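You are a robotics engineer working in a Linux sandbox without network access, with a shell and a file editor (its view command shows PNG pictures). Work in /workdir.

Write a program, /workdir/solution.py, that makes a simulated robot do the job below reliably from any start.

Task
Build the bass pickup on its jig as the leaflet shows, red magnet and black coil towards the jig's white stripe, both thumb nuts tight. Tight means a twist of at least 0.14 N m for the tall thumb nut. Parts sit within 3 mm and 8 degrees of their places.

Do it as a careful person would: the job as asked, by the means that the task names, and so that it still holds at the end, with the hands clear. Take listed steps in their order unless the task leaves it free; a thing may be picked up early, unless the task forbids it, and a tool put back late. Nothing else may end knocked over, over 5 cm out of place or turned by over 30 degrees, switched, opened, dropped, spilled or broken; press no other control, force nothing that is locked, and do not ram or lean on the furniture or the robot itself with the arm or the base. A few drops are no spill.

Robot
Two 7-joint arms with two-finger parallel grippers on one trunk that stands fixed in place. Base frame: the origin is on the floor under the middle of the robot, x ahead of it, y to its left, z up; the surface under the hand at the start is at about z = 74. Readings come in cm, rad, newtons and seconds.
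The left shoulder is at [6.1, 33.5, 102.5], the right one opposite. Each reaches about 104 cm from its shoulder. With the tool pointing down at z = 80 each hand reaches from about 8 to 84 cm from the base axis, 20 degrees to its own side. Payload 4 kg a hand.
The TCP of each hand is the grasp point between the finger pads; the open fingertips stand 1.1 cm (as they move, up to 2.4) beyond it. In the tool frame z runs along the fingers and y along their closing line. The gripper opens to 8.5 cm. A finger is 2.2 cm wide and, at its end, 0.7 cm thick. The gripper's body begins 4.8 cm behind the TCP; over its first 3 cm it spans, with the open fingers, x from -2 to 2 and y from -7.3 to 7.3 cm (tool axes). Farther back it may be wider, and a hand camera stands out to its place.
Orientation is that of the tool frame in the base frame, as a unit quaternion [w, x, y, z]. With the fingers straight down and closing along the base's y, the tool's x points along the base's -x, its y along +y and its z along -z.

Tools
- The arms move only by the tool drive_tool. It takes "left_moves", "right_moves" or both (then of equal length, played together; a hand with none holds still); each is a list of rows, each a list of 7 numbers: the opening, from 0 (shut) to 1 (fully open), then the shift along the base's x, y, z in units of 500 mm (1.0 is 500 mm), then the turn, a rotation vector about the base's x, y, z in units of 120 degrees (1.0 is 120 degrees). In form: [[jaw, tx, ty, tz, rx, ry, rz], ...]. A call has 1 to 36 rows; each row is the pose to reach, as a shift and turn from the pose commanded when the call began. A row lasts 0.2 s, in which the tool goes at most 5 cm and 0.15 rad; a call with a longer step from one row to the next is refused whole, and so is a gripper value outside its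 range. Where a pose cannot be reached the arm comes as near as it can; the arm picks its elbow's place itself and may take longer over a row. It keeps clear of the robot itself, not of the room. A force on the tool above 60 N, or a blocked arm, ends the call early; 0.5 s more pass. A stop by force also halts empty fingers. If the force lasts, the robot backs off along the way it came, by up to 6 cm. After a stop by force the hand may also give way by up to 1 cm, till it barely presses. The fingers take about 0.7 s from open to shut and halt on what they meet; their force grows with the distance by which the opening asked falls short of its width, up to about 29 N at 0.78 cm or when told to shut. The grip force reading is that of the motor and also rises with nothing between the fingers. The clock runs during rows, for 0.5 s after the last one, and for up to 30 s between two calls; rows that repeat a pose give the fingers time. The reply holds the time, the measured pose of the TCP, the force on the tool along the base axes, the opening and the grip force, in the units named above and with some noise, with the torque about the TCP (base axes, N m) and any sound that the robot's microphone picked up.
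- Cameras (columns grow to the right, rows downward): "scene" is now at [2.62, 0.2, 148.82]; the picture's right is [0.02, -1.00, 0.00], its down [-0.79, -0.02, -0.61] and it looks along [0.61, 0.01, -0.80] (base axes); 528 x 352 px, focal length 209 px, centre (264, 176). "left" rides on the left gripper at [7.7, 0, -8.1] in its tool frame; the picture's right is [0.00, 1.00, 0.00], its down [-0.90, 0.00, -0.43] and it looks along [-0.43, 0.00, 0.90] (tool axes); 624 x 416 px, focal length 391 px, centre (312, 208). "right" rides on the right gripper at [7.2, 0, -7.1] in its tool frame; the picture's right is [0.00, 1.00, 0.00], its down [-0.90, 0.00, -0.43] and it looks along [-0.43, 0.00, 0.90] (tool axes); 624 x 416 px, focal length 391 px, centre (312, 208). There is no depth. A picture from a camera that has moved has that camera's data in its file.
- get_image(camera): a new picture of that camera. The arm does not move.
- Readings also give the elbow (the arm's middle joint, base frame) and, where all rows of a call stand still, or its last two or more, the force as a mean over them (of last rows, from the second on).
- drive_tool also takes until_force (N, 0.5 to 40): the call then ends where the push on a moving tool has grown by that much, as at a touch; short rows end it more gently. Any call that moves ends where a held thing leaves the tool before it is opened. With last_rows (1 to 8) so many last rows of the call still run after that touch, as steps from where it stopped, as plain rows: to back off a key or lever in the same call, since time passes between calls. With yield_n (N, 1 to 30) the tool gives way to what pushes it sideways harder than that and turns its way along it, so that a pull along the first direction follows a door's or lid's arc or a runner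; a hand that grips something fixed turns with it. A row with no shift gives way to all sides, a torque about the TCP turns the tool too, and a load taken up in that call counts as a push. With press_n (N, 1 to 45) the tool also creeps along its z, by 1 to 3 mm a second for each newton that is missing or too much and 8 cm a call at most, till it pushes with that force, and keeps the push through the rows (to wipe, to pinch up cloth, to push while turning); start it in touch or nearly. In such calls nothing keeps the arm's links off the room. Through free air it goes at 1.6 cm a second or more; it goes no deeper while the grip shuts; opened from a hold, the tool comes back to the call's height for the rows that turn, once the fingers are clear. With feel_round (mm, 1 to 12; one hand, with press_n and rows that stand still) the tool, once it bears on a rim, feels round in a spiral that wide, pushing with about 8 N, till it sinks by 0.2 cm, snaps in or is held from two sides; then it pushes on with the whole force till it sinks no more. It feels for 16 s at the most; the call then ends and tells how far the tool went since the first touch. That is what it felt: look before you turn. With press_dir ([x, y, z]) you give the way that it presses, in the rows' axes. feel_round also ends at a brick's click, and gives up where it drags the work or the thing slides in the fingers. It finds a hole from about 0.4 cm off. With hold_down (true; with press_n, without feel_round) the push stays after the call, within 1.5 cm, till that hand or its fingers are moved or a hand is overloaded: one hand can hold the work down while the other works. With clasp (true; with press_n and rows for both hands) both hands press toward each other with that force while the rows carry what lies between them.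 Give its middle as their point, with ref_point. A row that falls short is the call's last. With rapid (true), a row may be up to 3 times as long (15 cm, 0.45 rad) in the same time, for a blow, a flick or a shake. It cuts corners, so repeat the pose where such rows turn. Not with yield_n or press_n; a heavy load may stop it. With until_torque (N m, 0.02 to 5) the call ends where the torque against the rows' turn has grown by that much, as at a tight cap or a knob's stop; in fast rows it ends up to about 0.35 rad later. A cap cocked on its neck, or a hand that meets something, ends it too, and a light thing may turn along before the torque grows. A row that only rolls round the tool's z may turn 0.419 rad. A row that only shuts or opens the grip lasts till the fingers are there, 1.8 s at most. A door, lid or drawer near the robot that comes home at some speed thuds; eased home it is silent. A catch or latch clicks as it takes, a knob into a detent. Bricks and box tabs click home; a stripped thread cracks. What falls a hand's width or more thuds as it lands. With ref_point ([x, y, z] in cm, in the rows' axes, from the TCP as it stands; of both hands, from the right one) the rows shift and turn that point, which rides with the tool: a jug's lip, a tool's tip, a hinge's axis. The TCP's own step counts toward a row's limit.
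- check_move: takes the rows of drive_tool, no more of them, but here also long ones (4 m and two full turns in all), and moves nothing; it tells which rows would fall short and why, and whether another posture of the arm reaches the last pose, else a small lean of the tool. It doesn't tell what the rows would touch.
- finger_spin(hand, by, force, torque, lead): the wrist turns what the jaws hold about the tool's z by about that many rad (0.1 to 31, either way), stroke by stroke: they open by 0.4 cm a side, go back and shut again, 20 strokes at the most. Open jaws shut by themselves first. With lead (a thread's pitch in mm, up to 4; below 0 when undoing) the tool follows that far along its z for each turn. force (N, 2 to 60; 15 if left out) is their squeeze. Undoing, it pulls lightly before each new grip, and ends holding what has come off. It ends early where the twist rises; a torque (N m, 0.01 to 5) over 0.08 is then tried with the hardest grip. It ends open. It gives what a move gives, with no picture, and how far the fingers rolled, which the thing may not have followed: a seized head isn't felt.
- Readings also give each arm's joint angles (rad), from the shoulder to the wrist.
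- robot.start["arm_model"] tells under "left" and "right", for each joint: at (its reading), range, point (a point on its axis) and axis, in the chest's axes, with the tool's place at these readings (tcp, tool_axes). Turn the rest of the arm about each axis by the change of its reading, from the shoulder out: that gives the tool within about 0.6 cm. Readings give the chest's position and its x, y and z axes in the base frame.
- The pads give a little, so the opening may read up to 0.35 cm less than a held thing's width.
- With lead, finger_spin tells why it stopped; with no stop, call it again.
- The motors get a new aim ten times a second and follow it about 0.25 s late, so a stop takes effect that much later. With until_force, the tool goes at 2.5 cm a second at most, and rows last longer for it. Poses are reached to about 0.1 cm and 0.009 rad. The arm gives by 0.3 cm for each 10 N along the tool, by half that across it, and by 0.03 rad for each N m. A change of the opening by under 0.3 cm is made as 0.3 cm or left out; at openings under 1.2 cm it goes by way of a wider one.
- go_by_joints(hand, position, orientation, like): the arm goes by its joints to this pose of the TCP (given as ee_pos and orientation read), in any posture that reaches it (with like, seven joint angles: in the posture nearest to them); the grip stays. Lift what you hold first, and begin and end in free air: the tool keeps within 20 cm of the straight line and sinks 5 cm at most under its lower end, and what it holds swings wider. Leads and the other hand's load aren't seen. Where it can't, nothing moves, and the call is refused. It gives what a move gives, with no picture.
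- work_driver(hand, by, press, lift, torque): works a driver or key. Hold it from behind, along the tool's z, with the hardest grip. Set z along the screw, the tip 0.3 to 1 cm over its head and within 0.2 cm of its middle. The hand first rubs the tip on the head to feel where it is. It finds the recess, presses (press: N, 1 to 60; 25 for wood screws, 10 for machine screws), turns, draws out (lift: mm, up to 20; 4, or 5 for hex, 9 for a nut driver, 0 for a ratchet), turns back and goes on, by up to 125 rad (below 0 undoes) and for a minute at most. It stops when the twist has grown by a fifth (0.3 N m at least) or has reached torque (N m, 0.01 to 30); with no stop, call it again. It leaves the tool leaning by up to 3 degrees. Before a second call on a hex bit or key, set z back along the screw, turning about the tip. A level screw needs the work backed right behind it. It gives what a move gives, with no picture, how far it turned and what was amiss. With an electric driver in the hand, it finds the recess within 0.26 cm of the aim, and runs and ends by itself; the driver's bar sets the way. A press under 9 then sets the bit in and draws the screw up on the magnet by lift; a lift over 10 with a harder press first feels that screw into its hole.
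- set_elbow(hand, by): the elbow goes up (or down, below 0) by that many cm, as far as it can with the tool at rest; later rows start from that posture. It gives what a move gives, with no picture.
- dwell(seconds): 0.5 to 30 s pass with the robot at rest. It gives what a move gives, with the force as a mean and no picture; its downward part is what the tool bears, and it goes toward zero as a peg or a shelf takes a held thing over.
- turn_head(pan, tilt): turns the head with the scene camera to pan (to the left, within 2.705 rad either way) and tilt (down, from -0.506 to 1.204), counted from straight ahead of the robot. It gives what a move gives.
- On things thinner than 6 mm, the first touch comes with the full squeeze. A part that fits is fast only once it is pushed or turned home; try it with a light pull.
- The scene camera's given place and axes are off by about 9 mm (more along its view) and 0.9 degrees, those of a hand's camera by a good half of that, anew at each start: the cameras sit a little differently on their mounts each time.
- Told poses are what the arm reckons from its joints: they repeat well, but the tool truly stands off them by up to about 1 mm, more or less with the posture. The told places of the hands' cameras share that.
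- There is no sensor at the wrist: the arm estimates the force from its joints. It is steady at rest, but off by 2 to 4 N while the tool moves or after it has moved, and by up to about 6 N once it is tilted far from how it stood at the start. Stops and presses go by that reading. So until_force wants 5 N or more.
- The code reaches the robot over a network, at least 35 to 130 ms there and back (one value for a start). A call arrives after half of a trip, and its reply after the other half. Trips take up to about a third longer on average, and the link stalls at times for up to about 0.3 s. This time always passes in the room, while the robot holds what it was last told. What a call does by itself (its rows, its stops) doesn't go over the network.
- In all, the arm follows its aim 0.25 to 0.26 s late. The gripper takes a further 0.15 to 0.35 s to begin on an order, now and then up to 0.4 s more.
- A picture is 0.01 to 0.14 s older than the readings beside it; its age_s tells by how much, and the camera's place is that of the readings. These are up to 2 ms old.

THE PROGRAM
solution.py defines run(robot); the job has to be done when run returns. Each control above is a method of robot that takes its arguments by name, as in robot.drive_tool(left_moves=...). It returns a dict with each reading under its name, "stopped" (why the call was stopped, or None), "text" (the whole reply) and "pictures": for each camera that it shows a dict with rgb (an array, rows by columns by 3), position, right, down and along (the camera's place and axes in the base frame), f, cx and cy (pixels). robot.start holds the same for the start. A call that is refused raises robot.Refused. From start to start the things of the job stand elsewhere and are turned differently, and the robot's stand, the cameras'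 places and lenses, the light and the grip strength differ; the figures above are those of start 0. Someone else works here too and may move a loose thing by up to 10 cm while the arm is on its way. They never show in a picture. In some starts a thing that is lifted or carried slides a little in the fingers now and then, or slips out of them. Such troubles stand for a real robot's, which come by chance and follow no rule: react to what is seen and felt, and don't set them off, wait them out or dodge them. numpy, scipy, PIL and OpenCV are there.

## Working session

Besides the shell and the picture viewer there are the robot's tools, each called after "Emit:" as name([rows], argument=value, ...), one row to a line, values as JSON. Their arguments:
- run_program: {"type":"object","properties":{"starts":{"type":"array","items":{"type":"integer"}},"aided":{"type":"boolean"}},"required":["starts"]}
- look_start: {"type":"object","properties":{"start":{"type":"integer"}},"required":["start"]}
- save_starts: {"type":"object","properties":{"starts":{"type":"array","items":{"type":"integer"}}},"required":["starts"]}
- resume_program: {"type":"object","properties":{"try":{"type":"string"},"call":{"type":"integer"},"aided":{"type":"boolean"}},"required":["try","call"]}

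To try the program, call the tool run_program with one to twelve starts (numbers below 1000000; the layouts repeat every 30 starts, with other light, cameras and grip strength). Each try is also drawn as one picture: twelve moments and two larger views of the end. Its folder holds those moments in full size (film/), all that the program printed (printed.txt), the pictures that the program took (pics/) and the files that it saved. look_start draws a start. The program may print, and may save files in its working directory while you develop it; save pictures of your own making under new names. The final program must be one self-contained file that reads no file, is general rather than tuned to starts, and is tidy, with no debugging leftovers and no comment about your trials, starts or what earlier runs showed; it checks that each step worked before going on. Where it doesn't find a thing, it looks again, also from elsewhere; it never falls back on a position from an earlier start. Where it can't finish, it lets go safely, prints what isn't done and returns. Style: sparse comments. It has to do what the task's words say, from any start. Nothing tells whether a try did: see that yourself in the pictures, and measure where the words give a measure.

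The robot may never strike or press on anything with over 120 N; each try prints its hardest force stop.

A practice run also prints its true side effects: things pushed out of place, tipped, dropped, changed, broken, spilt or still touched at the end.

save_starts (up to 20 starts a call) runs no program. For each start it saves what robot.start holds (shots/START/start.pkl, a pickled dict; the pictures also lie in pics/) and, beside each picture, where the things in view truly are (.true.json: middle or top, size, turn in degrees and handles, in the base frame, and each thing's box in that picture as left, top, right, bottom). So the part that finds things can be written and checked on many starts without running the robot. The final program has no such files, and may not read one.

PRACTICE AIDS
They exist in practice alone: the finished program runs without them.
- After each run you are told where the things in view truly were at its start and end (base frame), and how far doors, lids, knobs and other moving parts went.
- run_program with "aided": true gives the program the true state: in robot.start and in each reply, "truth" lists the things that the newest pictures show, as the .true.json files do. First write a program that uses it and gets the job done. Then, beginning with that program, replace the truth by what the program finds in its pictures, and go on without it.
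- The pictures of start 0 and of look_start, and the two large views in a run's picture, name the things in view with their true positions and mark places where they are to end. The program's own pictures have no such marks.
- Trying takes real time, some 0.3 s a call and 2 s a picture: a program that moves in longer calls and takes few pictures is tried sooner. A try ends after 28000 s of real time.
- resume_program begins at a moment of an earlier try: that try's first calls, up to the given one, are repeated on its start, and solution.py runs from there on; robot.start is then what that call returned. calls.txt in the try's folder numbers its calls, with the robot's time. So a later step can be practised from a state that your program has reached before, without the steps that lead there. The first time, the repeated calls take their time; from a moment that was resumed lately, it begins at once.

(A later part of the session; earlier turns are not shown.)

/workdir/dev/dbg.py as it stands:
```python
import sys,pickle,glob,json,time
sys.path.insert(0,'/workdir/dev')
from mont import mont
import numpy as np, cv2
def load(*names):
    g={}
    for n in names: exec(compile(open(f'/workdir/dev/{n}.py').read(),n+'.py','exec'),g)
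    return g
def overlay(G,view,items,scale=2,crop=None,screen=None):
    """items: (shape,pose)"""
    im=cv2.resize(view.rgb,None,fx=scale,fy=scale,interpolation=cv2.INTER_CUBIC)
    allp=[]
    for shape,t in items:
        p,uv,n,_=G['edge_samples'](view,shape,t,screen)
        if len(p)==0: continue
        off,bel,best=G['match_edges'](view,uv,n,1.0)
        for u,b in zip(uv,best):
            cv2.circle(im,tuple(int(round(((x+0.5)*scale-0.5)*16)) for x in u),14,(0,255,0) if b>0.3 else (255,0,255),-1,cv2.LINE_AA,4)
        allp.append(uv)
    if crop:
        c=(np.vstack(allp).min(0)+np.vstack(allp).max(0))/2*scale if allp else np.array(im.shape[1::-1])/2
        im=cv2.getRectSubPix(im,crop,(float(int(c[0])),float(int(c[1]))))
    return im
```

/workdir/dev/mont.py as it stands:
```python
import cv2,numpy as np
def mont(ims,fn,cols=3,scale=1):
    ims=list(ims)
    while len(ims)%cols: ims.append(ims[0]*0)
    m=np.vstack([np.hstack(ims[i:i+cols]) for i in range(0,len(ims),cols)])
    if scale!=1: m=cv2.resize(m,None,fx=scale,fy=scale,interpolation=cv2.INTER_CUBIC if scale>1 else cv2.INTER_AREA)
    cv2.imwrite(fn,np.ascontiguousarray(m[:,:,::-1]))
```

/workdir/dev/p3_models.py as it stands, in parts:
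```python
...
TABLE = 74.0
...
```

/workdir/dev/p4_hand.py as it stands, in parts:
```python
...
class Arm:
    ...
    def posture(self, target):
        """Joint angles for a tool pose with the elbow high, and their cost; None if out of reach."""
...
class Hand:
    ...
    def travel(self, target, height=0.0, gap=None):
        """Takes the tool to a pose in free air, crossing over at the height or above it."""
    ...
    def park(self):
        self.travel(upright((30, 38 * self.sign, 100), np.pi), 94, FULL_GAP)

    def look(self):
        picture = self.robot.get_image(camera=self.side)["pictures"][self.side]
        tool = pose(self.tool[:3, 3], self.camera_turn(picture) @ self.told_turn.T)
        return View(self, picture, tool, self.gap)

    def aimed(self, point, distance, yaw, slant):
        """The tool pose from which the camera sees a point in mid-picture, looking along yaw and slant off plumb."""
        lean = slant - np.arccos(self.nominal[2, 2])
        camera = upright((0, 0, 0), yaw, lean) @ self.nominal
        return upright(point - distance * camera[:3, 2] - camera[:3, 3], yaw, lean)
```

```bash
cd /workdir; cat > dev/collect.py <<'E'

import pickle
def run(robot):
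    L,R=Hand(robot,'left'),Hand(robot,'right')
    out=[]; truth={}
    orig=robot.get_image
    def gi(**k):
        r=orig(**k)
        for t in r['truth']: truth[t['name'],tuple(t['centre'])]=t
        return r
    robot.get_image=gi
    def snap(h,name):
        v=h.look(); out.append(dict(name=name,side=h.side,png=cv2.imencode('.png',v.rgb)[1],tool=v.tool,gap=v.gap,told=h.told_turn))
    def go(h,t,height=0):
        try: h.travel(t,height)
        except Trouble as e: print(e)
    R.park()
    jig=None
    for h,ys in ((L,(22,0)),(R,(-44,-22))):
        for y,xs in zip(ys,((46,61,76),(76,61,46))):
            for x in xs:
                go(h,h.aimed(np.array([x,y,TABLE]),34,np.pi,0.0)); snap(h,'survey')
        if jig is None:
            jig=np.array([t['centre'] for t in truth.values() if t['name']=='burnt valve'][0])*(1,1,0)+(0,-41.5,75.2)
        for yaws,slants,d in (((180,150,210),(0.3,0.15,0.0),21),((90,120),(0.6,0.45,0.3,0.15,0.0),23),((270,300,240),(0.6,0.75,0.45,0.3),23)):
            for yaw,slant in itertools.product(yaws,slants):
                t=h.aimed(jig,d,np.radians(yaw),slant)
                p=h.arm.posture(t)
                if p is not None and p[1]<0.6:
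                    go(h,t); snap(h,'cal'); break
            else: print('no view',h.side,yaws)
        h.park()
    pickle.dump(dict(views=out,truth=list(truth.values()),jig=jig),open('survey.pkl','wb'))
E
cat dev/p1_geom.py dev/p2_fit.py dev/p3_models.py dev/p4_hand.py dev/collect.py > solution.py; python3 -c "import solution"; df -h /workdir | tail -1; du -sh runs/009_start0
```

```text
/dev/vda        252G  1.6G   80G   2% /
19M	runs/009_start0
```

Emit:
run_program(starts=[0,1,2,3,4,5,6,8,9,11,14,15], aided=true)

```text
start 0: the program ran to its end; ended at 92 s after 49 calls; force stops 0; side effects: none; picture: runs/010_start0/film.png
truly, at the start (base frame, cm): brass base plate middle [57.1, -4.6, 75.6], turned -105.0 degrees; red bar magnet middle [75.2, 29.4, 75.0], turned 55.0 degrees; black coil middle [72.4, -10.3, 74.7], turned 93.0 degrees; pole piece middle [47.1, -3.6, 75.2], turned -67.0 degrees; pole piece middle [79.2, -37.4, 76.0], turned 158.0 degrees; pole piece middle [71.4, -30.9, 76.0], turned 158.0 degrees; blue bar magnet middle [70.8, 9.8, 75.3], turned -179.0 degrees; cream coil middle [77.1, 0.7, 74.7], turned -141.0 degrees; pole piece middle [66.1, -18.9, 75.2], turned -178.0 degrees; pole piece middle [53.8, 6.6, 75.2], turned -171.0 degrees; pole piece middle [70.1, -38.2, 76.0], turned 79.0 degrees; pickup cover middle [60.3, 23.7, 76.4], turned 141.0 degrees; tall thumb nut middle [87.5, -27.4, 74.8], turned 44.0 degrees; tall thumb nut middle [49.5, -39.1, 74.8], turned -100.0 degrees; cover board middle [68.6, 18.2, 74.7], turned -95.0 degrees; burnt valve middle [66.6, 35.5, 79.1], turned -90.0 degrees
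truly, at the end (base frame, cm): brass base plate middle [57.1, -4.6, 75.6], turned -105.0 degrees; red bar magnet middle [75.2, 29.4, 75.0], turned 55.0 degrees; black coil middle [72.4, -10.3, 74.7], turned 93.0 degrees; pole piece middle [70.4, -22.7, 76.0], turned 166.0 degrees; cream coil middle [77.1, 0.7, 74.7], turned -141.0 degrees; pole piece middle [66.1, -18.9, 75.2], turned -178.0 degrees; pole piece middle [79.5, -12.8, 75.2], turned 12.0 degrees; pickup cover middle [60.3, 23.7, 76.4], turned 141.0 degrees; tall thumb nut middle [49.5, -39.1, 74.8], turned -100.0 degrees; red cage nut middle [65.4, 56.2, 91.0], turned -90.0 degrees; burnt valve middle [66.6, 35.5, 79.1], turned -90.0 degrees; valve cage middle [65.4, 56.2, 84.7], turned -90.0 degrees; valve holding block middle [66.6, 35.5, 75.0], turned -90.0 degrees; folded blue t-shirt middle [14.4, -73.4, 77.1], turned -179.0 degrees

start 1: the program ran to its end; ended at 76 s after 45 calls; force stops 0; side effects: none; picture: runs/010_start1/film.png
truly, at the start (base frame, cm): brass base plate middle [67.1, 9.8, 76.4], turned 114.0 degrees; red bar magnet middle [63.6, 22.2, 74.5], turned -25.0 degrees; black coil middle [70.1, -38.0, 75.5], turned 84.0 degrees; pole piece middle [48.8, -22.0, 75.2], turned 113.0 degrees; pole piece middle [45.1, -17.5, 75.2], turned -12.0 degrees; pole piece middle [55.8, -51.0, 75.2], turned -52.0 degrees; pole piece middle [75.4, -43.5, 75.2], turned -112.0 degrees; blue bar magnet middle [68.8, -2.7, 74.5], turned -2.0 degrees; cream coil middle [69.1, -18.1, 74.7], turned 90.0 degrees; pole piece middle [38.6, -0.3, 75.2], turned 113.0 degrees; pole piece middle [65.1, -13.4, 75.2], turned 121.0 degrees; pole piece middle [62.5, -31.3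, 76.0], turned -87.0 degrees; pole piece middle [73.5, -21.2, 75.2], turned 165.0 degrees; pickup cover middle [42.6, 13.4, 76.2], turned -140.0 degrees; tall thumb nut middle [39.2, -14.0, 74.8], turned -59.0 degrees; tall thumb nut middle [47.2, -5.9, 74.8], turned 73.0 degrees
truly, at the end (base frame, cm): brass base plate middle [67.1, 9.8, 76.4], turned 114.0 degrees; red bar magnet middle [63.6, 22.2, 74.5], turned -25.0 degrees; black coil middle [70.1, -38.0, 75.5], turned 84.0 degrees; pole piece middle [48.8, -22.0, 75.2], turned 113.0 degrees; pole piece middle [45.1, -17.5, 75.2], turned -12.0 degrees; blue bar magnet middle [68.8, -2.7, 74.5], turned -2.0 degrees; cream coil middle [69.1, -18.1, 74.7], turned 90.0 degrees; pole piece middle [65.1, -13.4, 75.2], turned 121.0 degrees; pole piece middle [62.5, -31.3, 76.0], turned -87.0 degrees; pole piece middle [73.5, -21.2, 75.2], turned 165.0 degrees; pickup cover middle [42.6, 13.4, 76.2], turned -140.0 degrees; tall thumb nut middle [39.2, -14.0, 74.8], turned -59.0 degrees; tall thumb nut middle [47.2, -5.9, 74.8], turned 73.0 degrees; red cage nut middle [55.4, 51.2, 91.0], turned -90.0 degrees; new valve middle [55.4, 44.7, 83.6], turned -90.0 degrees; valve cage middle [55.4, 51.2, 84.7], turned -90.0 degrees

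start 2: the program ran to its end; ended at 90 s after 47 calls; force stops 0; side effects: none; picture: runs/010_start2/film.png
truly, at the start (base frame, cm): brass base plate middle [69.5, 23.1, 76.8], turned 101.0 degrees; red bar magnet middle [45.9, 7.9, 74.5], turned -42.0 degrees; black coil middle [69.0, -22.8, 75.5], turned 119.0 degrees; pole piece middle [79.1, 3.2, 75.2], turned 52.0 degrees; pole piece middle [70.7, -35.9, 76.0], turned 128.0 degrees; pole piece middle [62.9, -40.9, 75.2], turned 108.0 degrees; pole piece middle [54.1, -6.2, 75.2], turned 51.0 degrees; blue bar magnet middle [58.4, -8.3, 74.5], turned 90.0 degrees; cream coil middle [74.0, -6.5, 74.7], turned 96.0 degrees; pole piece middle [75.9, -14.7, 75.2], turned -23.0 degrees; pole piece middle [82.7, -8.8, 75.2], turned -129.0 degrees; pole piece middle [75.1, 2.2, 75.2], turned 105.0 degrees; pole piece middle [53.0, -25.7, 75.2], turned 168.0 degrees; pickup cover middle [55.7, 25.4, 76.2], turned -19.0 degrees; tall thumb nut middle [50.1, -32.6, 74.8], turned 121.0 degrees; tall thumb nut middle [78.3, -37.0, 75.3], turned -54.0 degrees
truly, at the end (base frame, cm): brass base plate middle [69.5, 23.1, 76.8], turned 101.0 degrees; red bar magnet middle [45.9, 7.9, 74.5], turned -42.0 degrees; black coil middle [69.0, -22.8, 75.5], turned 119.0 degrees; pole piece middle [79.1, 3.2, 75.2], turned 52.0 degrees; pole piece middle [54.1, -6.2, 75.2], turned 51.0 degrees; blue bar magnet middle [58.4, -8.3, 74.5], turned 90.0 degrees; cream coil middle [74.0, -6.5, 74.7], turned 96.0 degrees; pole piece middle [75.9, -14.7, 75.2], turned -23.0 degrees; pole piece middle [82.7, -8.8, 75.2], turned -129.0 degrees; pole piece middle [75.1, 2.2, 75.2], turned 105.0 degrees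; pole piece middle [53.0, -25.7, 75.2], turned 168.0 degrees; pickup cover middle [55.7, 25.4, 76.2], turned -19.0 degrees; tall thumb nut middle [50.1, -32.6, 74.8], turned 121.0 degrees; red cage nut middle [65.4, 56.2, 91.0], turned -90.0 degrees; burnt valve middle [66.6, 35.5, 79.1], turned -90.0 degrees; valve cage middle [65.4, 56.2, 84.7], turned -90.0 degrees

start 3: the program ran to its end; ended at 78 s after 44 calls; force stops 0; side effects: none; picture: runs/010_start3/film.png
truly, at the start (base frame, cm): brass base plate middle [82.9, 21.3, 76.0], turned 42.0 degrees; red bar magnet middle [47.0, 3.3, 74.5], turned -112.0 degrees; black coil middle [70.2, -21.9, 75.1], turned -19.0 degrees; pole piece middle [68.3, -40.6, 76.0], turned -58.0 degrees; pole piece middle [41.2, -35.0, 75.2], turned 117.0 degrees; pole piece middle [78.7, -43.2, 75.2], turned -69.0 degrees; blue bar magnet middle [66.6, 19.4, 75.3], turned -44.0 degrees; cream coil middle [74.2, -33.5, 75.5], turned -54.0 degrees; pole piece middle [53.1, -7.1, 75.2], turned -165.0 degrees; pole piece middle [69.4, -4.1, 75.2], turned -162.0 degrees; pole piece middle [52.2, -1.6, 75.2], turned -71.0 degrees; pole piece middle [45.5, -29.0, 75.2], turned -82.0 degrees; pickup cover middle [51.6, 20.0, 76.2], turned 112.0 degrees; tall thumb nut middle [70.9, -14.0, 74.8], turned 59.0 degrees; tall thumb nut middle [55.6, -21.0, 74.8], turned 124.0 degrees; pole piece board middle [63.6, -32.5, 74.8], turned -90.0 degrees
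truly, at the end (base frame, cm): brass base plate middle [82.9, 21.3, 76.0], turned 42.0 degrees; red bar magnet middle [47.0, 3.3, 74.5], turned -112.0 degrees; black coil middle [70.2, -21.9, 75.1], turned -19.0 degrees; pole piece middle [78.0, -10.9, 75.2], turned 36.0 degrees; blue bar magnet middle [66.6, 19.4, 75.3], turned -44.0 degrees; cream coil middle [74.2, -33.5, 75.5], turned -54.0 degrees; pole piece middle [53.1, -7.1, 75.2], turned -165.0 degrees; pole piece middle [69.4, -4.1, 75.2], turned -162.0 degrees; pole piece middle [52.2, -1.6, 75.2], turned -71.0 degrees; pickup cover middle [51.6, 20.0, 76.2], turned 112.0 degrees; tall thumb nut middle [70.9, -14.0, 74.8], turned 59.0 degrees; tall thumb nut middle [55.6, -21.0, 74.8], turned 124.0 degrees; red cage nut middle [60.4, 51.2, 91.0], turned -90.0 degrees; new valve middle [60.4, 44.7, 83.6], turned -90.0 degrees; valve cage middle [60.4, 51.2, 84.7], turned -90.0 degrees; valve amplifier tone knob middle [55.3, 51.5, 77.2], turned to 0.0 degrees (shut 0.0, open 300.0)
truly, parts that move: valve amplifier tone knob turns from 0 (shut) to 300 (open) degrees: 0 at the start, 0 to 0 on the way, 0 at the end

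start 4: the program crashed; ended at 25 s after 15 calls; force stops 0; side effects: none; picture: runs/010_start4/film.png
truly, at the start (base frame, cm): brass base plate middle [51.1, 27.4, 76.4], turned -95.0 degrees; red bar magnet middle [77.7, 3.0, 74.5], turned 53.0 degrees; black coil middle [61.8, -34.6, 75.3], turned -64.0 degrees; pole piece middle [60.0, -25.4, 76.0], turned -114.0 degrees; pole piece middle [68.8, 1.6, 75.2], turned -19.0 degrees; pole piece middle [69.7, -14.0, 75.2], turned -8.0 degrees; pole piece middle [49.9, -36.2, 76.0], turned -140.0 degrees; blue bar magnet middle [72.4, 11.0, 75.0], turned -163.0 degrees; cream coil middle [75.0, -8.1, 74.7], turned 112.0 degrees; pole piece middle [53.1, -10.7, 75.2], turned -17.0 degrees; pole piece middle [55.5, -29.1, 76.0], turned 149.0 degrees; pole piece middle [51.8, -13.5, 75.2], turned 174.0 degrees; pole piece middle [54.3, -3.4, 75.2], turned -76.0 degrees; pickup cover middle [50.0, 6.1, 75.6], turned 156.0 degrees; tall thumb nut middle [46.5, -10.8, 74.8], turned 107.0 degrees; tall thumb nut middle [56.2, -17.8, 75.4], turned 30.0 degrees
truly, at the end (base frame, cm): brass base plate middle [51.1, 27.4, 76.4], turned -95.0 degrees; black coil middle [61.8, -34.6, 75.3], turned -64.0 degrees; pole piece middle [60.0, -25.4, 76.0], turned -114.0 degrees; blue bar magnet middle [72.4, 11.0, 75.0], turned -163.0 degrees; pole piece middle [53.1, -10.7, 75.2], turned -17.0 degrees; pole piece middle [51.8, -13.5, 75.2], turned 174.0 degrees; pole piece middle [54.3, -3.4, 75.2], turned -76.0 degrees; pickup cover middle [50.0, 6.1, 75.6], turned 156.0 degrees; tall thumb nut middle [46.5, -10.8, 74.8], turned 107.0 degrees; tall thumb nut middle [56.2, -17.8, 75.4], turned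 30.0 degrees; pole piece board middle [49.8, -29.6, 74.8], turned -62.0 degrees; cover board middle [59.6, 17.9, 74.7], turned -102.0 degrees; burnt valve middle [61.6, 35.5, 79.1], turned -90.0 degrees
Traceback (most recent call last):
  File "solution.py", line 682, in run
    jig=np.array([t['centre'] for t in truth.values() if t['name']=='burnt valve'][0])*(1,1,0)+(0,-41.5,75.2)
                 ~~~~~~~~~~~~~~~~~~~~~~~~~~~~~~~~~~~~~~~~~~~~~~~~~~~~~~~~~~~~~~~~~^^^
IndexError: list index out of range

start 5: the program ran to its end; ended at 73 s after 43 calls; force stops 0; side effects: none; picture: runs/010_start5/film.png
truly, at the start (base frame, cm): brass base plate middle [46.3, 23.7, 76.4], turned 141.0 degrees; red bar magnet middle [44.1, 15.0, 75.3], turned -77.0 degrees; black coil middle [71.6, -22.9, 74.7], turned 78.0 degrees; pole piece middle [49.5, -13.4, 75.2], turned -178.0 degrees; pole piece middle [58.5, -30.8, 76.0], turned 154.0 degrees; pole piece middle [44.6, -6.4, 75.2], turned -67.0 degrees; pole piece middle [61.2, -27.1, 76.0], turned -174.0 degrees; blue bar magnet middle [71.0, 17.1, 74.5], turned 61.0 degrees; cream coil middle [66.8, -9.6, 74.7], turned 120.0 degrees; pole piece middle [68.3, -0.3, 75.2], turned -57.0 degrees; pole piece middle [62.6, 4.1, 75.2], turned 79.0 degrees; pole piece middle [62.2, 1.3, 75.2], turned -164.0 degrees; pickup cover middle [42.5, 1.8, 75.6], turned 11.0 degrees; tall thumb nut middle [36.2, -6.5, 74.8], turned 157.0 degrees; tall thumb nut middle [80.2, -34.2, 74.8], turned -2.0 degrees; pole piece board middle [57.6, -30.2, 74.8], turned -93.0 degrees
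truly, at the end (base frame, cm): brass base plate middle [46.3, 23.7, 76.4], turned 141.0 degrees; red bar magnet middle [44.1, 15.0, 75.3], turned -77.0 degrees; black coil middle [71.6, -22.9, 74.7], turned 78.0 degrees; pole piece middle [49.5, -13.4, 75.2], turned -178.0 degrees; pole piece middle [44.6, -6.4, 75.2], turned -67.0 degrees; pole piece middle [61.2, -27.1, 76.0], turned -174.0 degrees; blue bar magnet middle [71.0, 17.1, 74.5], turned 61.0 degrees; cream coil middle [66.8, -9.6, 74.7], turned 120.0 degrees; pole piece middle [68.3, -0.3, 75.2], turned -57.0 degrees; pole piece middle [62.6, 4.1, 75.2], turned 79.0 degrees; pole piece middle [62.2, 1.3, 75.2], turned -164.0 degrees; pole piece middle [29.8, -20.5, 75.2], turned -14.0 degrees; pickup cover middle [42.5, 1.8, 75.6], turned 11.0 degrees; tall thumb nut middle [36.2, -6.5, 74.8], turned 157.0 degrees; tall thumb nut middle [80.2, -34.2, 74.8], turned -2.0 degrees; new valve middle [55.4, 49.7, 83.6], turned -90.0 degrees

start 6: the program ran to its end; ended at 94 s after 49 calls; force stops 0; side effects: none; picture: runs/010_start6/film.png
truly, at the start (base frame, cm): brass base plate middle [74.9, 10.5, 76.8], turned -81.0 degrees; red bar magnet middle [77.9, 24.5, 75.3], turned 46.0 degrees; black coil middle [76.1, -13.1, 74.7], turned 179.0 degrees; pole piece middle [54.3, -5.7, 75.2], turned 119.0 degrees; pole piece middle [57.1, 3.2, 75.2], turned 173.0 degrees; pole piece middle [52.2, 1.4, 75.2], turned -51.0 degrees; pole piece middle [70.1, -28.2, 76.0], turned 76.0 degrees; blue bar magnet middle [49.1, 11.1, 74.5], turned 103.0 degrees; cream coil middle [56.8, -12.5, 74.7], turned -36.0 degrees; pole piece middle [43.3, -18.2, 75.2], turned 2.0 degrees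; pole piece middle [56.4, -29.8, 74.5], turned -90.0 degrees; pole piece middle [77.0, -35.4, 76.0], turned 121.0 degrees; pole piece middle [69.1, -44.6, 75.2], turned -80.0 degrees; pickup cover middle [59.8, 22.1, 76.4], turned 125.0 degrees; tall thumb nut middle [81.1, -31.8, 75.3], turned 2.0 degrees; tall thumb nut middle [69.8, -19.9, 75.6], turned -16.0 degrees
truly, at the end (base frame, cm): brass base plate middle [74.9, 10.5, 76.8], turned -81.0 degrees; red bar magnet middle [77.9, 24.5, 75.3], turned 46.0 degrees; black coil middle [76.1, -13.1, 74.7], turned 179.0 degrees; pole piece middle [54.3, -5.7, 75.2], turned 119.0 degrees; pole piece middle [57.1, 3.2, 75.2], turned 173.0 degrees; pole piece middle [52.2, 1.4, 75.2], turned -51.0 degrees; pole piece middle [70.1, -28.2, 76.0], turned 76.0 degrees; blue bar magnet middle [49.1, 11.1, 74.5], turned 103.0 degrees; cream coil middle [56.8, -12.5, 74.7], turned -36.0 degrees; pole piece middle [43.3, -18.2, 75.2], turned 2.0 degrees; pole piece middle [56.4, -29.8, 74.5], turned -90.0 degrees; pickup cover middle [59.8, 22.1, 76.4], turned 125.0 degrees; tall thumb nut middle [69.8, -19.9, 75.6], turned -16.0 degrees; new valve middle [65.4, 49.7, 83.6], turned -90.0 degrees; red cage nut middle [65.4, 56.2, 91.0], turned -90.0 degrees; burnt valve middle [66.6, 35.5, 79.1], turned -90.0 degrees

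start 8: the program crashed; ended at 29 s after 16 calls; force stops 0; side effects: none; picture: runs/010_start8/film.png
truly, at the start (base frame, cm): brass base plate middle [61.6, 14.3, 77.1], turned -93.0 degrees; red bar magnet middle [69.5, -1.9, 74.5], turned 80.0 degrees; black coil middle [75.5, -19.4, 74.7], turned 169.0 degrees; pole piece middle [73.0, -22.6, 74.5], turned 178.0 degrees; pole piece middle [65.1, -30.6, 76.0], turned -14.0 degrees; pole piece middle [55.1, -19.2, 75.2], turned -91.0 degrees; pole piece middle [43.9, -14.1, 75.2], turned -66.0 degrees; blue bar magnet middle [47.4, -5.0, 74.5], turned 4.0 degrees; cream coil middle [39.2, -26.3, 74.7], turned 43.0 degrees; pole piece middle [71.2, -47.0, 75.2], turned -101.0 degrees; pole piece middle [42.4, -9.9, 75.2], turned 161.0 degrees; pole piece middle [50.4, -17.4, 75.2], turned 88.0 degrees; pole piece middle [66.4, -25.6, 76.0], turned 130.0 degrees; pickup cover middle [47.2, 14.8, 76.4], turned -116.0 degrees; tall thumb nut middle [68.0, -12.2, 74.8], turned 115.0 degrees; tall thumb nut middle [81.2, -39.7, 74.8], turned -22.0 degrees
truly, at the end (base frame, cm): brass base plate middle [61.6, 14.3, 77.1], turned -93.0 degrees; black coil middle [75.5, -19.4, 74.7], turned 169.0 degrees; pole piece middle [55.1, -19.2, 75.2], turned -91.0 degrees; pole piece middle [43.9, -14.1, 75.2], turned -66.0 degrees; blue bar magnet middle [47.4, -5.0, 74.5], turned 4.0 degrees; cream coil middle [39.2, -26.3, 74.7], turned 43.0 degrees; pole piece middle [42.4, -9.9, 75.2], turned 161.0 degrees; pole piece middle [50.4, -17.4, 75.2], turned 88.0 degrees; pickup cover middle [47.2, 14.8, 76.4], turned -116.0 degrees; tall thumb nut middle [68.0, -12.2, 74.8], turned 115.0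 degrees; tall thumb nut middle [81.2, -39.7, 74.8], turned -22.0 degrees; cover board middle [59.9, 14.4, 74.7], turned -93.0 degrees; burnt valve middle [61.6, 30.5, 79.1], turned -90.0 degrees; pole piece board middle [63.6, -32.5, 74.8], turned -90.0 degrees; valve holding block middle [61.6, 30.5, 75.0], turned -90.0 degrees
Traceback (most recent call last):
  File "solution.py", line 682, in run
    jig=np.array([t['centre'] for t in truth.values() if t['name']=='burnt valve'][0])*(1,1,0)+(0,-41.5,75.2)
                 ~~~~~~~~~~~~~~~~~~~~~~~~~~~~~~~~~~~~~~~~~~~~~~~~~~~~~~~~~~~~~~~~~^^^
IndexError: list index out of range

start 9: the program ran to its end; ended at 78 s after 45 calls; force stops 0; side effects: none; picture: runs/010_start9/film.png
truly, at the start (base frame, cm): brass base plate middle [71.4, 12.0, 76.7], turned -145.0 degrees; red bar magnet middle [49.5, -4.8, 74.5], turned -9.0 degrees; black coil middle [46.6, -14.0, 74.7], turned 16.0 degrees; pole piece middle [68.8, -34.4, 76.0], turned -82.0 degrees; pole piece middle [53.7, 1.0, 75.2], turned -169.0 degrees; pole piece middle [62.2, -17.8, 74.8], turned 28.0 degrees; pole piece middle [71.5, -35.8, 76.0], turned 87.0 degrees; blue bar magnet middle [45.4, 20.1, 74.5], turned 69.0 degrees; cream coil middle [73.6, -12.5, 74.7], turned 30.0 degrees; pole piece middle [42.0, -27.9, 75.2], turned 41.0 degrees; pole piece middle [65.3, -24.7, 76.0], turned 146.0 degrees; pole piece middle [73.9, -42.4, 75.2], turned -177.0 degrees; pole piece middle [58.4, -39.1, 75.2], turned 179.0 degrees; pickup cover middle [47.8, 10.7, 76.2], turned -168.0 degrees; tall thumb nut middle [69.2, -23.9, 75.6], turned -71.0 degrees; tall thumb nut middle [48.4, -44.7, 74.8], turned -45.0 degrees
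truly, at the end (base frame, cm): brass base plate middle [71.4, 12.0, 76.7], turned -145.0 degrees; red bar magnet middle [49.5, -4.8, 74.5], turned -9.0 degrees; black coil middle [46.6, -14.0, 74.7], turned 16.0 degrees; pole piece middle [53.7, 1.0, 75.2], turned -169.0 degrees; pole piece middle [62.2, -17.8, 74.8], turned 28.0 degrees; blue bar magnet middle [45.4, 20.1, 74.5], turned 69.0 degrees; cream coil middle [73.6, -12.5, 74.7], turned 30.0 degrees; pole piece middle [65.3, -24.7, 76.0], turned 146.0 degrees; pickup cover middle [47.8, 10.7, 76.2], turned -168.0 degrees; tall thumb nut middle [69.2, -23.9, 75.6], turned -71.0 degrees; tall thumb nut middle [48.4, -44.7, 74.8], turned -45.0 degrees; new valve middle [60.4, 49.7, 83.6], turned -90.0 degrees; red cage nut middle [60.4, 56.2, 91.0], turned -90.0 degrees; burnt valve middle [61.6, 35.5, 79.1], turned -90.0 degrees; valve cage middle [60.4, 56.2, 84.7], turned -90.0 degrees; valve amplifier tone knob middle [55.3, 56.5, 77.2], turned to 0.0 degrees (shut 0.0, open 300.0)
truly, parts that move: valve amplifier tone knob turns from 0 (shut) to 300 (open) degrees: 0 at the start, 0 to 0 on the way, 0 at the end

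start 11: the program ran to its end; ended at 84 s after 46 calls; force stops 0; side effects: none; picture: runs/010_start11/film.png
truly, at the start (base frame, cm): brass base plate middle [71.5, -11.8, 76.7], turned -16.0 degrees; red bar magnet middle [78.3, -8.5, 74.5], turned 122.0 degrees; black coil middle [70.6, -32.5, 75.5], turned -90.0 degrees; pole piece middle [68.7, -40.0, 76.0], turned 169.0 degrees; pole piece middle [56.3, -26.1, 75.2], turned 75.0 degrees; pole piece middle [78.3, -18.6, 75.2], turned 147.0 degrees; pole piece middle [73.0, -51.2, 75.2], turned 119.0 degrees; blue bar magnet middle [71.3, -18.7, 74.5], turned 91.0 degrees; cream coil middle [57.0, -15.5, 74.7], turned 92.0 degrees; pole piece middle [72.8, -44.5, 75.2], turned -100.0 degrees; pole piece middle [67.4, -28.2, 76.0], turned 140.0 degrees; pole piece middle [60.2, -45.0, 75.2], turned 32.0 degrees; pickup cover middle [48.0, -12.6, 75.6], turned -81.0 degrees; tall thumb nut middle [83.7, -37.4, 74.8], turned -136.0 degrees; tall thumb nut middle [44.1, -28.0, 74.8], turned 145.0 degrees; pole piece board middle [68.6, -32.5, 74.8], turned -90.0 degrees
truly, at the end (base frame, cm): brass base plate middle [71.5, -11.8, 76.7], turned -16.0 degrees; red bar magnet middle [78.3, -8.5, 74.5], turned 122.0 degrees; black coil middle [70.6, -32.5, 75.5], turned -90.0 degrees; pole piece middle [56.3, -26.1, 75.2], turned 75.0 degrees; pole piece middle [78.3, -18.6, 75.2], turned 147.0 degrees; blue bar magnet middle [71.3, -18.7, 74.5], turned 91.0 degrees; cream coil middle [57.0, -15.5, 74.7], turned 92.0 degrees; pole piece middle [76.0, -30.3, 76.0], turned -38.0 degrees; pole piece middle [67.4, -28.2, 76.0], turned 140.0 degrees; pickup cover middle [48.0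, -12.6, 75.6], turned -81.0 degrees; tall thumb nut middle [83.7, -37.4, 74.8], turned -136.0 degrees; tall thumb nut middle [44.1, -28.0, 74.8], turned 145.0 degrees; red cage nut middle [65.4, 51.2, 91.0], turned -90.0 degrees; new valve middle [65.4, 44.7, 83.6], turned -90.0 degrees; valve amplifier tone knob middle [60.3, 51.5, 77.2], turned to 0.0 degrees (shut 0.0, open 300.0); valve cage middle [65.4, 51.2, 84.7], turned -90.0 degrees
truly, parts that move: valve amplifier tone knob turns from 0 (shut) to 300 (open) degrees: 0 at the start, 0 to 0 on the way, 0 at the end

start 14: the program ran to its end; ended at 77 s after 45 calls; force stops 0; side effects: none; picture: runs/010_start14/film.png
truly, at the start (base frame, cm): brass base plate middle [66.4, 2.6, 77.0], turned -85.0 degrees; red bar magnet middle [54.7, 10.8, 75.3], turned 123.0 degrees; black coil middle [40.4, -46.5, 74.7], turned 19.0 degrees; pole piece middle [46.2, -2.4, 75.2], turned 113.0 degrees; pole piece middle [55.3, -46.3, 75.2], turned 121.0 degrees; pole piece middle [54.0, -7.0, 75.2], turned -114.0 degrees; pole piece middle [44.0, -29.4, 75.2], turned -10.0 degrees; blue bar magnet middle [77.3, -6.6, 74.5], turned -114.0 degrees; cream coil middle [74.1, -17.4, 74.7], turned 83.0 degrees; pole piece middle [68.7, -31.5, 76.0], turned -68.0 degrees; pole piece middle [50.9, -16.1, 75.2], turned -8.0 degrees; pole piece middle [65.7, -28.1, 76.0], turned 164.0 degrees; pole piece middle [69.0, -12.0, 75.2], turned 118.0 degrees; pickup cover middle [37.2, 2.0, 75.6], turned -87.0 degrees; tall thumb nut middle [80.2, -37.2, 74.8], turned 43.0 degrees; tall thumb nut middle [63.4, -48.6, 74.8], turned 108.0 degrees
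truly, at the end (base frame, cm): brass base plate middle [66.4, 2.6, 77.0], turned -85.0 degrees; red bar magnet middle [54.7, 10.8, 75.3], turned 123.0 degrees; black coil middle [40.4, -46.5, 74.7], turned 19.0 degrees; pole piece middle [46.2, -2.4, 75.2], turned 113.0 degrees; pole piece middle [54.0, -7.0, 75.2], turned -114.0 degrees; blue bar magnet middle [77.3, -6.6, 74.5], turned -114.0 degrees; cream coil middle [74.1, -17.4, 74.7], turned 83.0 degrees; pole piece middle [68.7, -31.5, 76.0], turned -68.0 degrees; pole piece middle [50.9, -16.1, 75.2], turned -8.0 degrees; pole piece middle [65.7, -28.1, 76.0], turned 164.0 degrees; pole piece middle [69.0, -12.0, 75.2], turned 118.0 degrees; pickup cover middle [37.2, 2.0, 75.6], turned -87.0 degrees; red cage nut middle [60.4, 51.2, 91.0], turned -90.0 degrees; new valve middle [60.4, 44.7, 83.6], turned -90.0 degrees; valve cage middle [60.4, 51.2, 84.7], turned -90.0 degrees; valve amplifier tone knob middle [55.3, 51.5, 77.2], turned to 0.0 degrees (shut 0.0, open 300.0)
truly, parts that move: valve amplifier tone knob turns from 0 (shut) to 300 (open) degrees: 0 at the start, 0 to 0 on the way, 0 at the end

start 15: the program ran to its end; ended at 78 s after 44 calls; force stops 0; side effects: none; picture: runs/010_start15/film.png
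truly, at the start (base frame, cm): brass base plate middle [75.2, 23.4, 75.6], turned 133.0 degrees; red bar magnet middle [75.0, -0.7, 74.5], turned -29.0 degrees; black coil middle [65.4, -46.8, 74.7], turned 142.0 degrees; pole piece middle [68.7, -14.5, 75.2], turned 142.0 degrees; pole piece middle [42.6, -9.2, 75.2], turned -75.0 degrees; pole piece middle [65.6, -38.2, 76.0], turned -161.0 degrees; pole piece middle [70.3, -10.2, 75.2], turned -52.0 degrees; blue bar magnet middle [71.2, 20.9, 75.1], turned -30.0 degrees; cream coil middle [74.4, -36.3, 75.5], turned 155.0 degrees; pole piece middle [43.2, -34.2, 75.2], turned 49.0 degrees; pole piece middle [61.8, -32.8, 76.0], turned -134.0 degrees; pole piece middle [43.2, -24.5, 75.2], turned -172.0 degrees; pole piece middle [65.7, -27.5, 76.0], turned -41.0 degrees; pickup cover middle [52.7, 10.6, 76.4], turned 89.0 degrees; tall thumb nut middle [60.5, -20.1, 75.6], turned -171.0 degrees; tall thumb nut middle [50.3, -17.2, 74.8], turned 129.0 degrees
truly, at the end (base frame, cm): brass base plate middle [75.2, 23.4, 75.6], turned 133.0 degrees; red bar magnet middle [75.0, -0.7, 74.5], turned -29.0 degrees; black coil middle [65.4, -46.8, 74.7], turned 142.0 degrees; pole piece middle [68.7, -14.5, 75.2], turned 142.0 degrees; pole piece middle [70.3, -10.2, 75.2], turned -52.0 degrees; blue bar magnet middle [71.2, 20.9, 75.1], turned -30.0 degrees; cream coil middle [74.4, -36.3, 75.5], turned 155.0 degrees; pole piece middle [61.8, -32.8, 76.0], turned -134.0 degrees; pole piece middle [43.2, -24.5, 75.2], turned -172.0 degrees; pole piece middle [65.7, -27.5, 76.0], turned -41.0 degrees; pickup cover middle [52.7, 10.6, 76.4], turned 89.0 degrees; tall thumb nut middle [60.5, -20.1, 75.6], turned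 -171.0 degrees; tall thumb nut middle [50.3, -17.2, 74.8], turned 129.0 degrees; red cage nut middle [60.4, 51.2, 91.0], turned -90.0 degrees; new valve middle [60.4, 44.7, 83.6], turned -90.0 degrees; valve cage middle [60.4, 51.2, 84.7], turned -90.0 degrees
```

```bash
cd /workdir; cat > dev/sv.py <<'E'
import sys; sys.path.insert(0,'/workdir/dev')
from dbg import *
class FH:
    pass
def getsurvey(G,n):
    fn=sorted(glob.glob(f'/workdir/runs/*_start{n}/survey.pkl'))[-1]
    d=pickle.load(open(fn,'rb'))
    hands={}
    views=[]
    for v in d['views']:
        if v['side'] not in hands:
            h=FH(); h.side=v['side']; h.nominal=G['pose'](G['LENS'],v['told']); h.mount=h.nominal.copy(); hands[v['side']]=h
        w=G['View'](hands[v['side']],dict(rgb=cv2.imdecode(v['png'],1),f=390.9,cx=312,cy=208),v['tool'],v['gap'])
        w.name=v['name']; views.append(w)
    return d,hands,views
E
cat > /tmp/a.py <<'E'
import sys; sys.path.insert(0,'/workdir/dev')
from sv import *
G=load('p1_geom','p2_fit','p3_models')
d,hands,views=getsurvey(G,5)
mont([v.rgb for v in views if v.name=='survey'],'/tmp/s5.png',3)
for n in (0,1,2,3,5,6,9,11,14,15):
    d,hands,views=getsurvey(G,n)
    from collections import Counter
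    print(n,len(views),dict(Counter(t['name'] for t in d['truth'] if t['name'] in ('pole piece','tall thumb nut'))),sum(t['name'] in ('brass base plate','red bar magnet','blue bar magnet','black coil','cream coil','pickup cover') for t in d['truth']))
print(d['truth'][0])
E
python3 /tmp/a.py
```

```text
Traceback (most recent call last):
  File "/tmp/a.py", line 4, in <module>
    d,hands,views=getsurvey(G,5)
                  ~~~~~~~~~^^^^^
  File "/workdir/dev/sv.py", line 12, in getsurvey
    h=FH(); h.side=v['side']; h.nominal=G['pose'](G['LENS'],v['told']); h.mount=h.nominal.copy(); hands[v['side']]=h
                                                  ~^^^^^^^^
KeyError: 'LENS'
```

```bash
cd /workdir; sed -i "s/G=load('p1_geom','p2_fit','p3_models')/G=load('p1_geom','p2_fit','p3_models','p4_hand')/" /tmp/a.py; python3 /tmp/a.py
```

```text
0 18 {'pole piece': 8, 'tall thumb nut': 2} 6
1 18 {'pole piece': 8, 'tall thumb nut': 2} 6
2 18 {'pole piece': 8, 'tall thumb nut': 2} 6
3 18 {'pole piece': 8, 'tall thumb nut': 2} 6
5 18 {'pole piece': 8, 'tall thumb nut': 2} 6
6 18 {'pole piece': 8, 'tall thumb nut': 2} 6
9 18 {'pole piece': 8, 'tall thumb nut': 2} 6
11 18 {'pole piece': 8, 'tall thumb nut': 2} 6
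14 18 {'pole piece': 8, 'tall thumb nut': 2} 6
15 18 {'pole piece': 8, 'tall thumb nut': 2} 6
{'name': 'brass base plate', 'centre': [75.2, 23.4, 75.6], 'size': [14.4, 5.0, 3.2], 'yaw': 133.0, 'tilt': 0, 'foot_top_z': [74.0, 77.2]}
```

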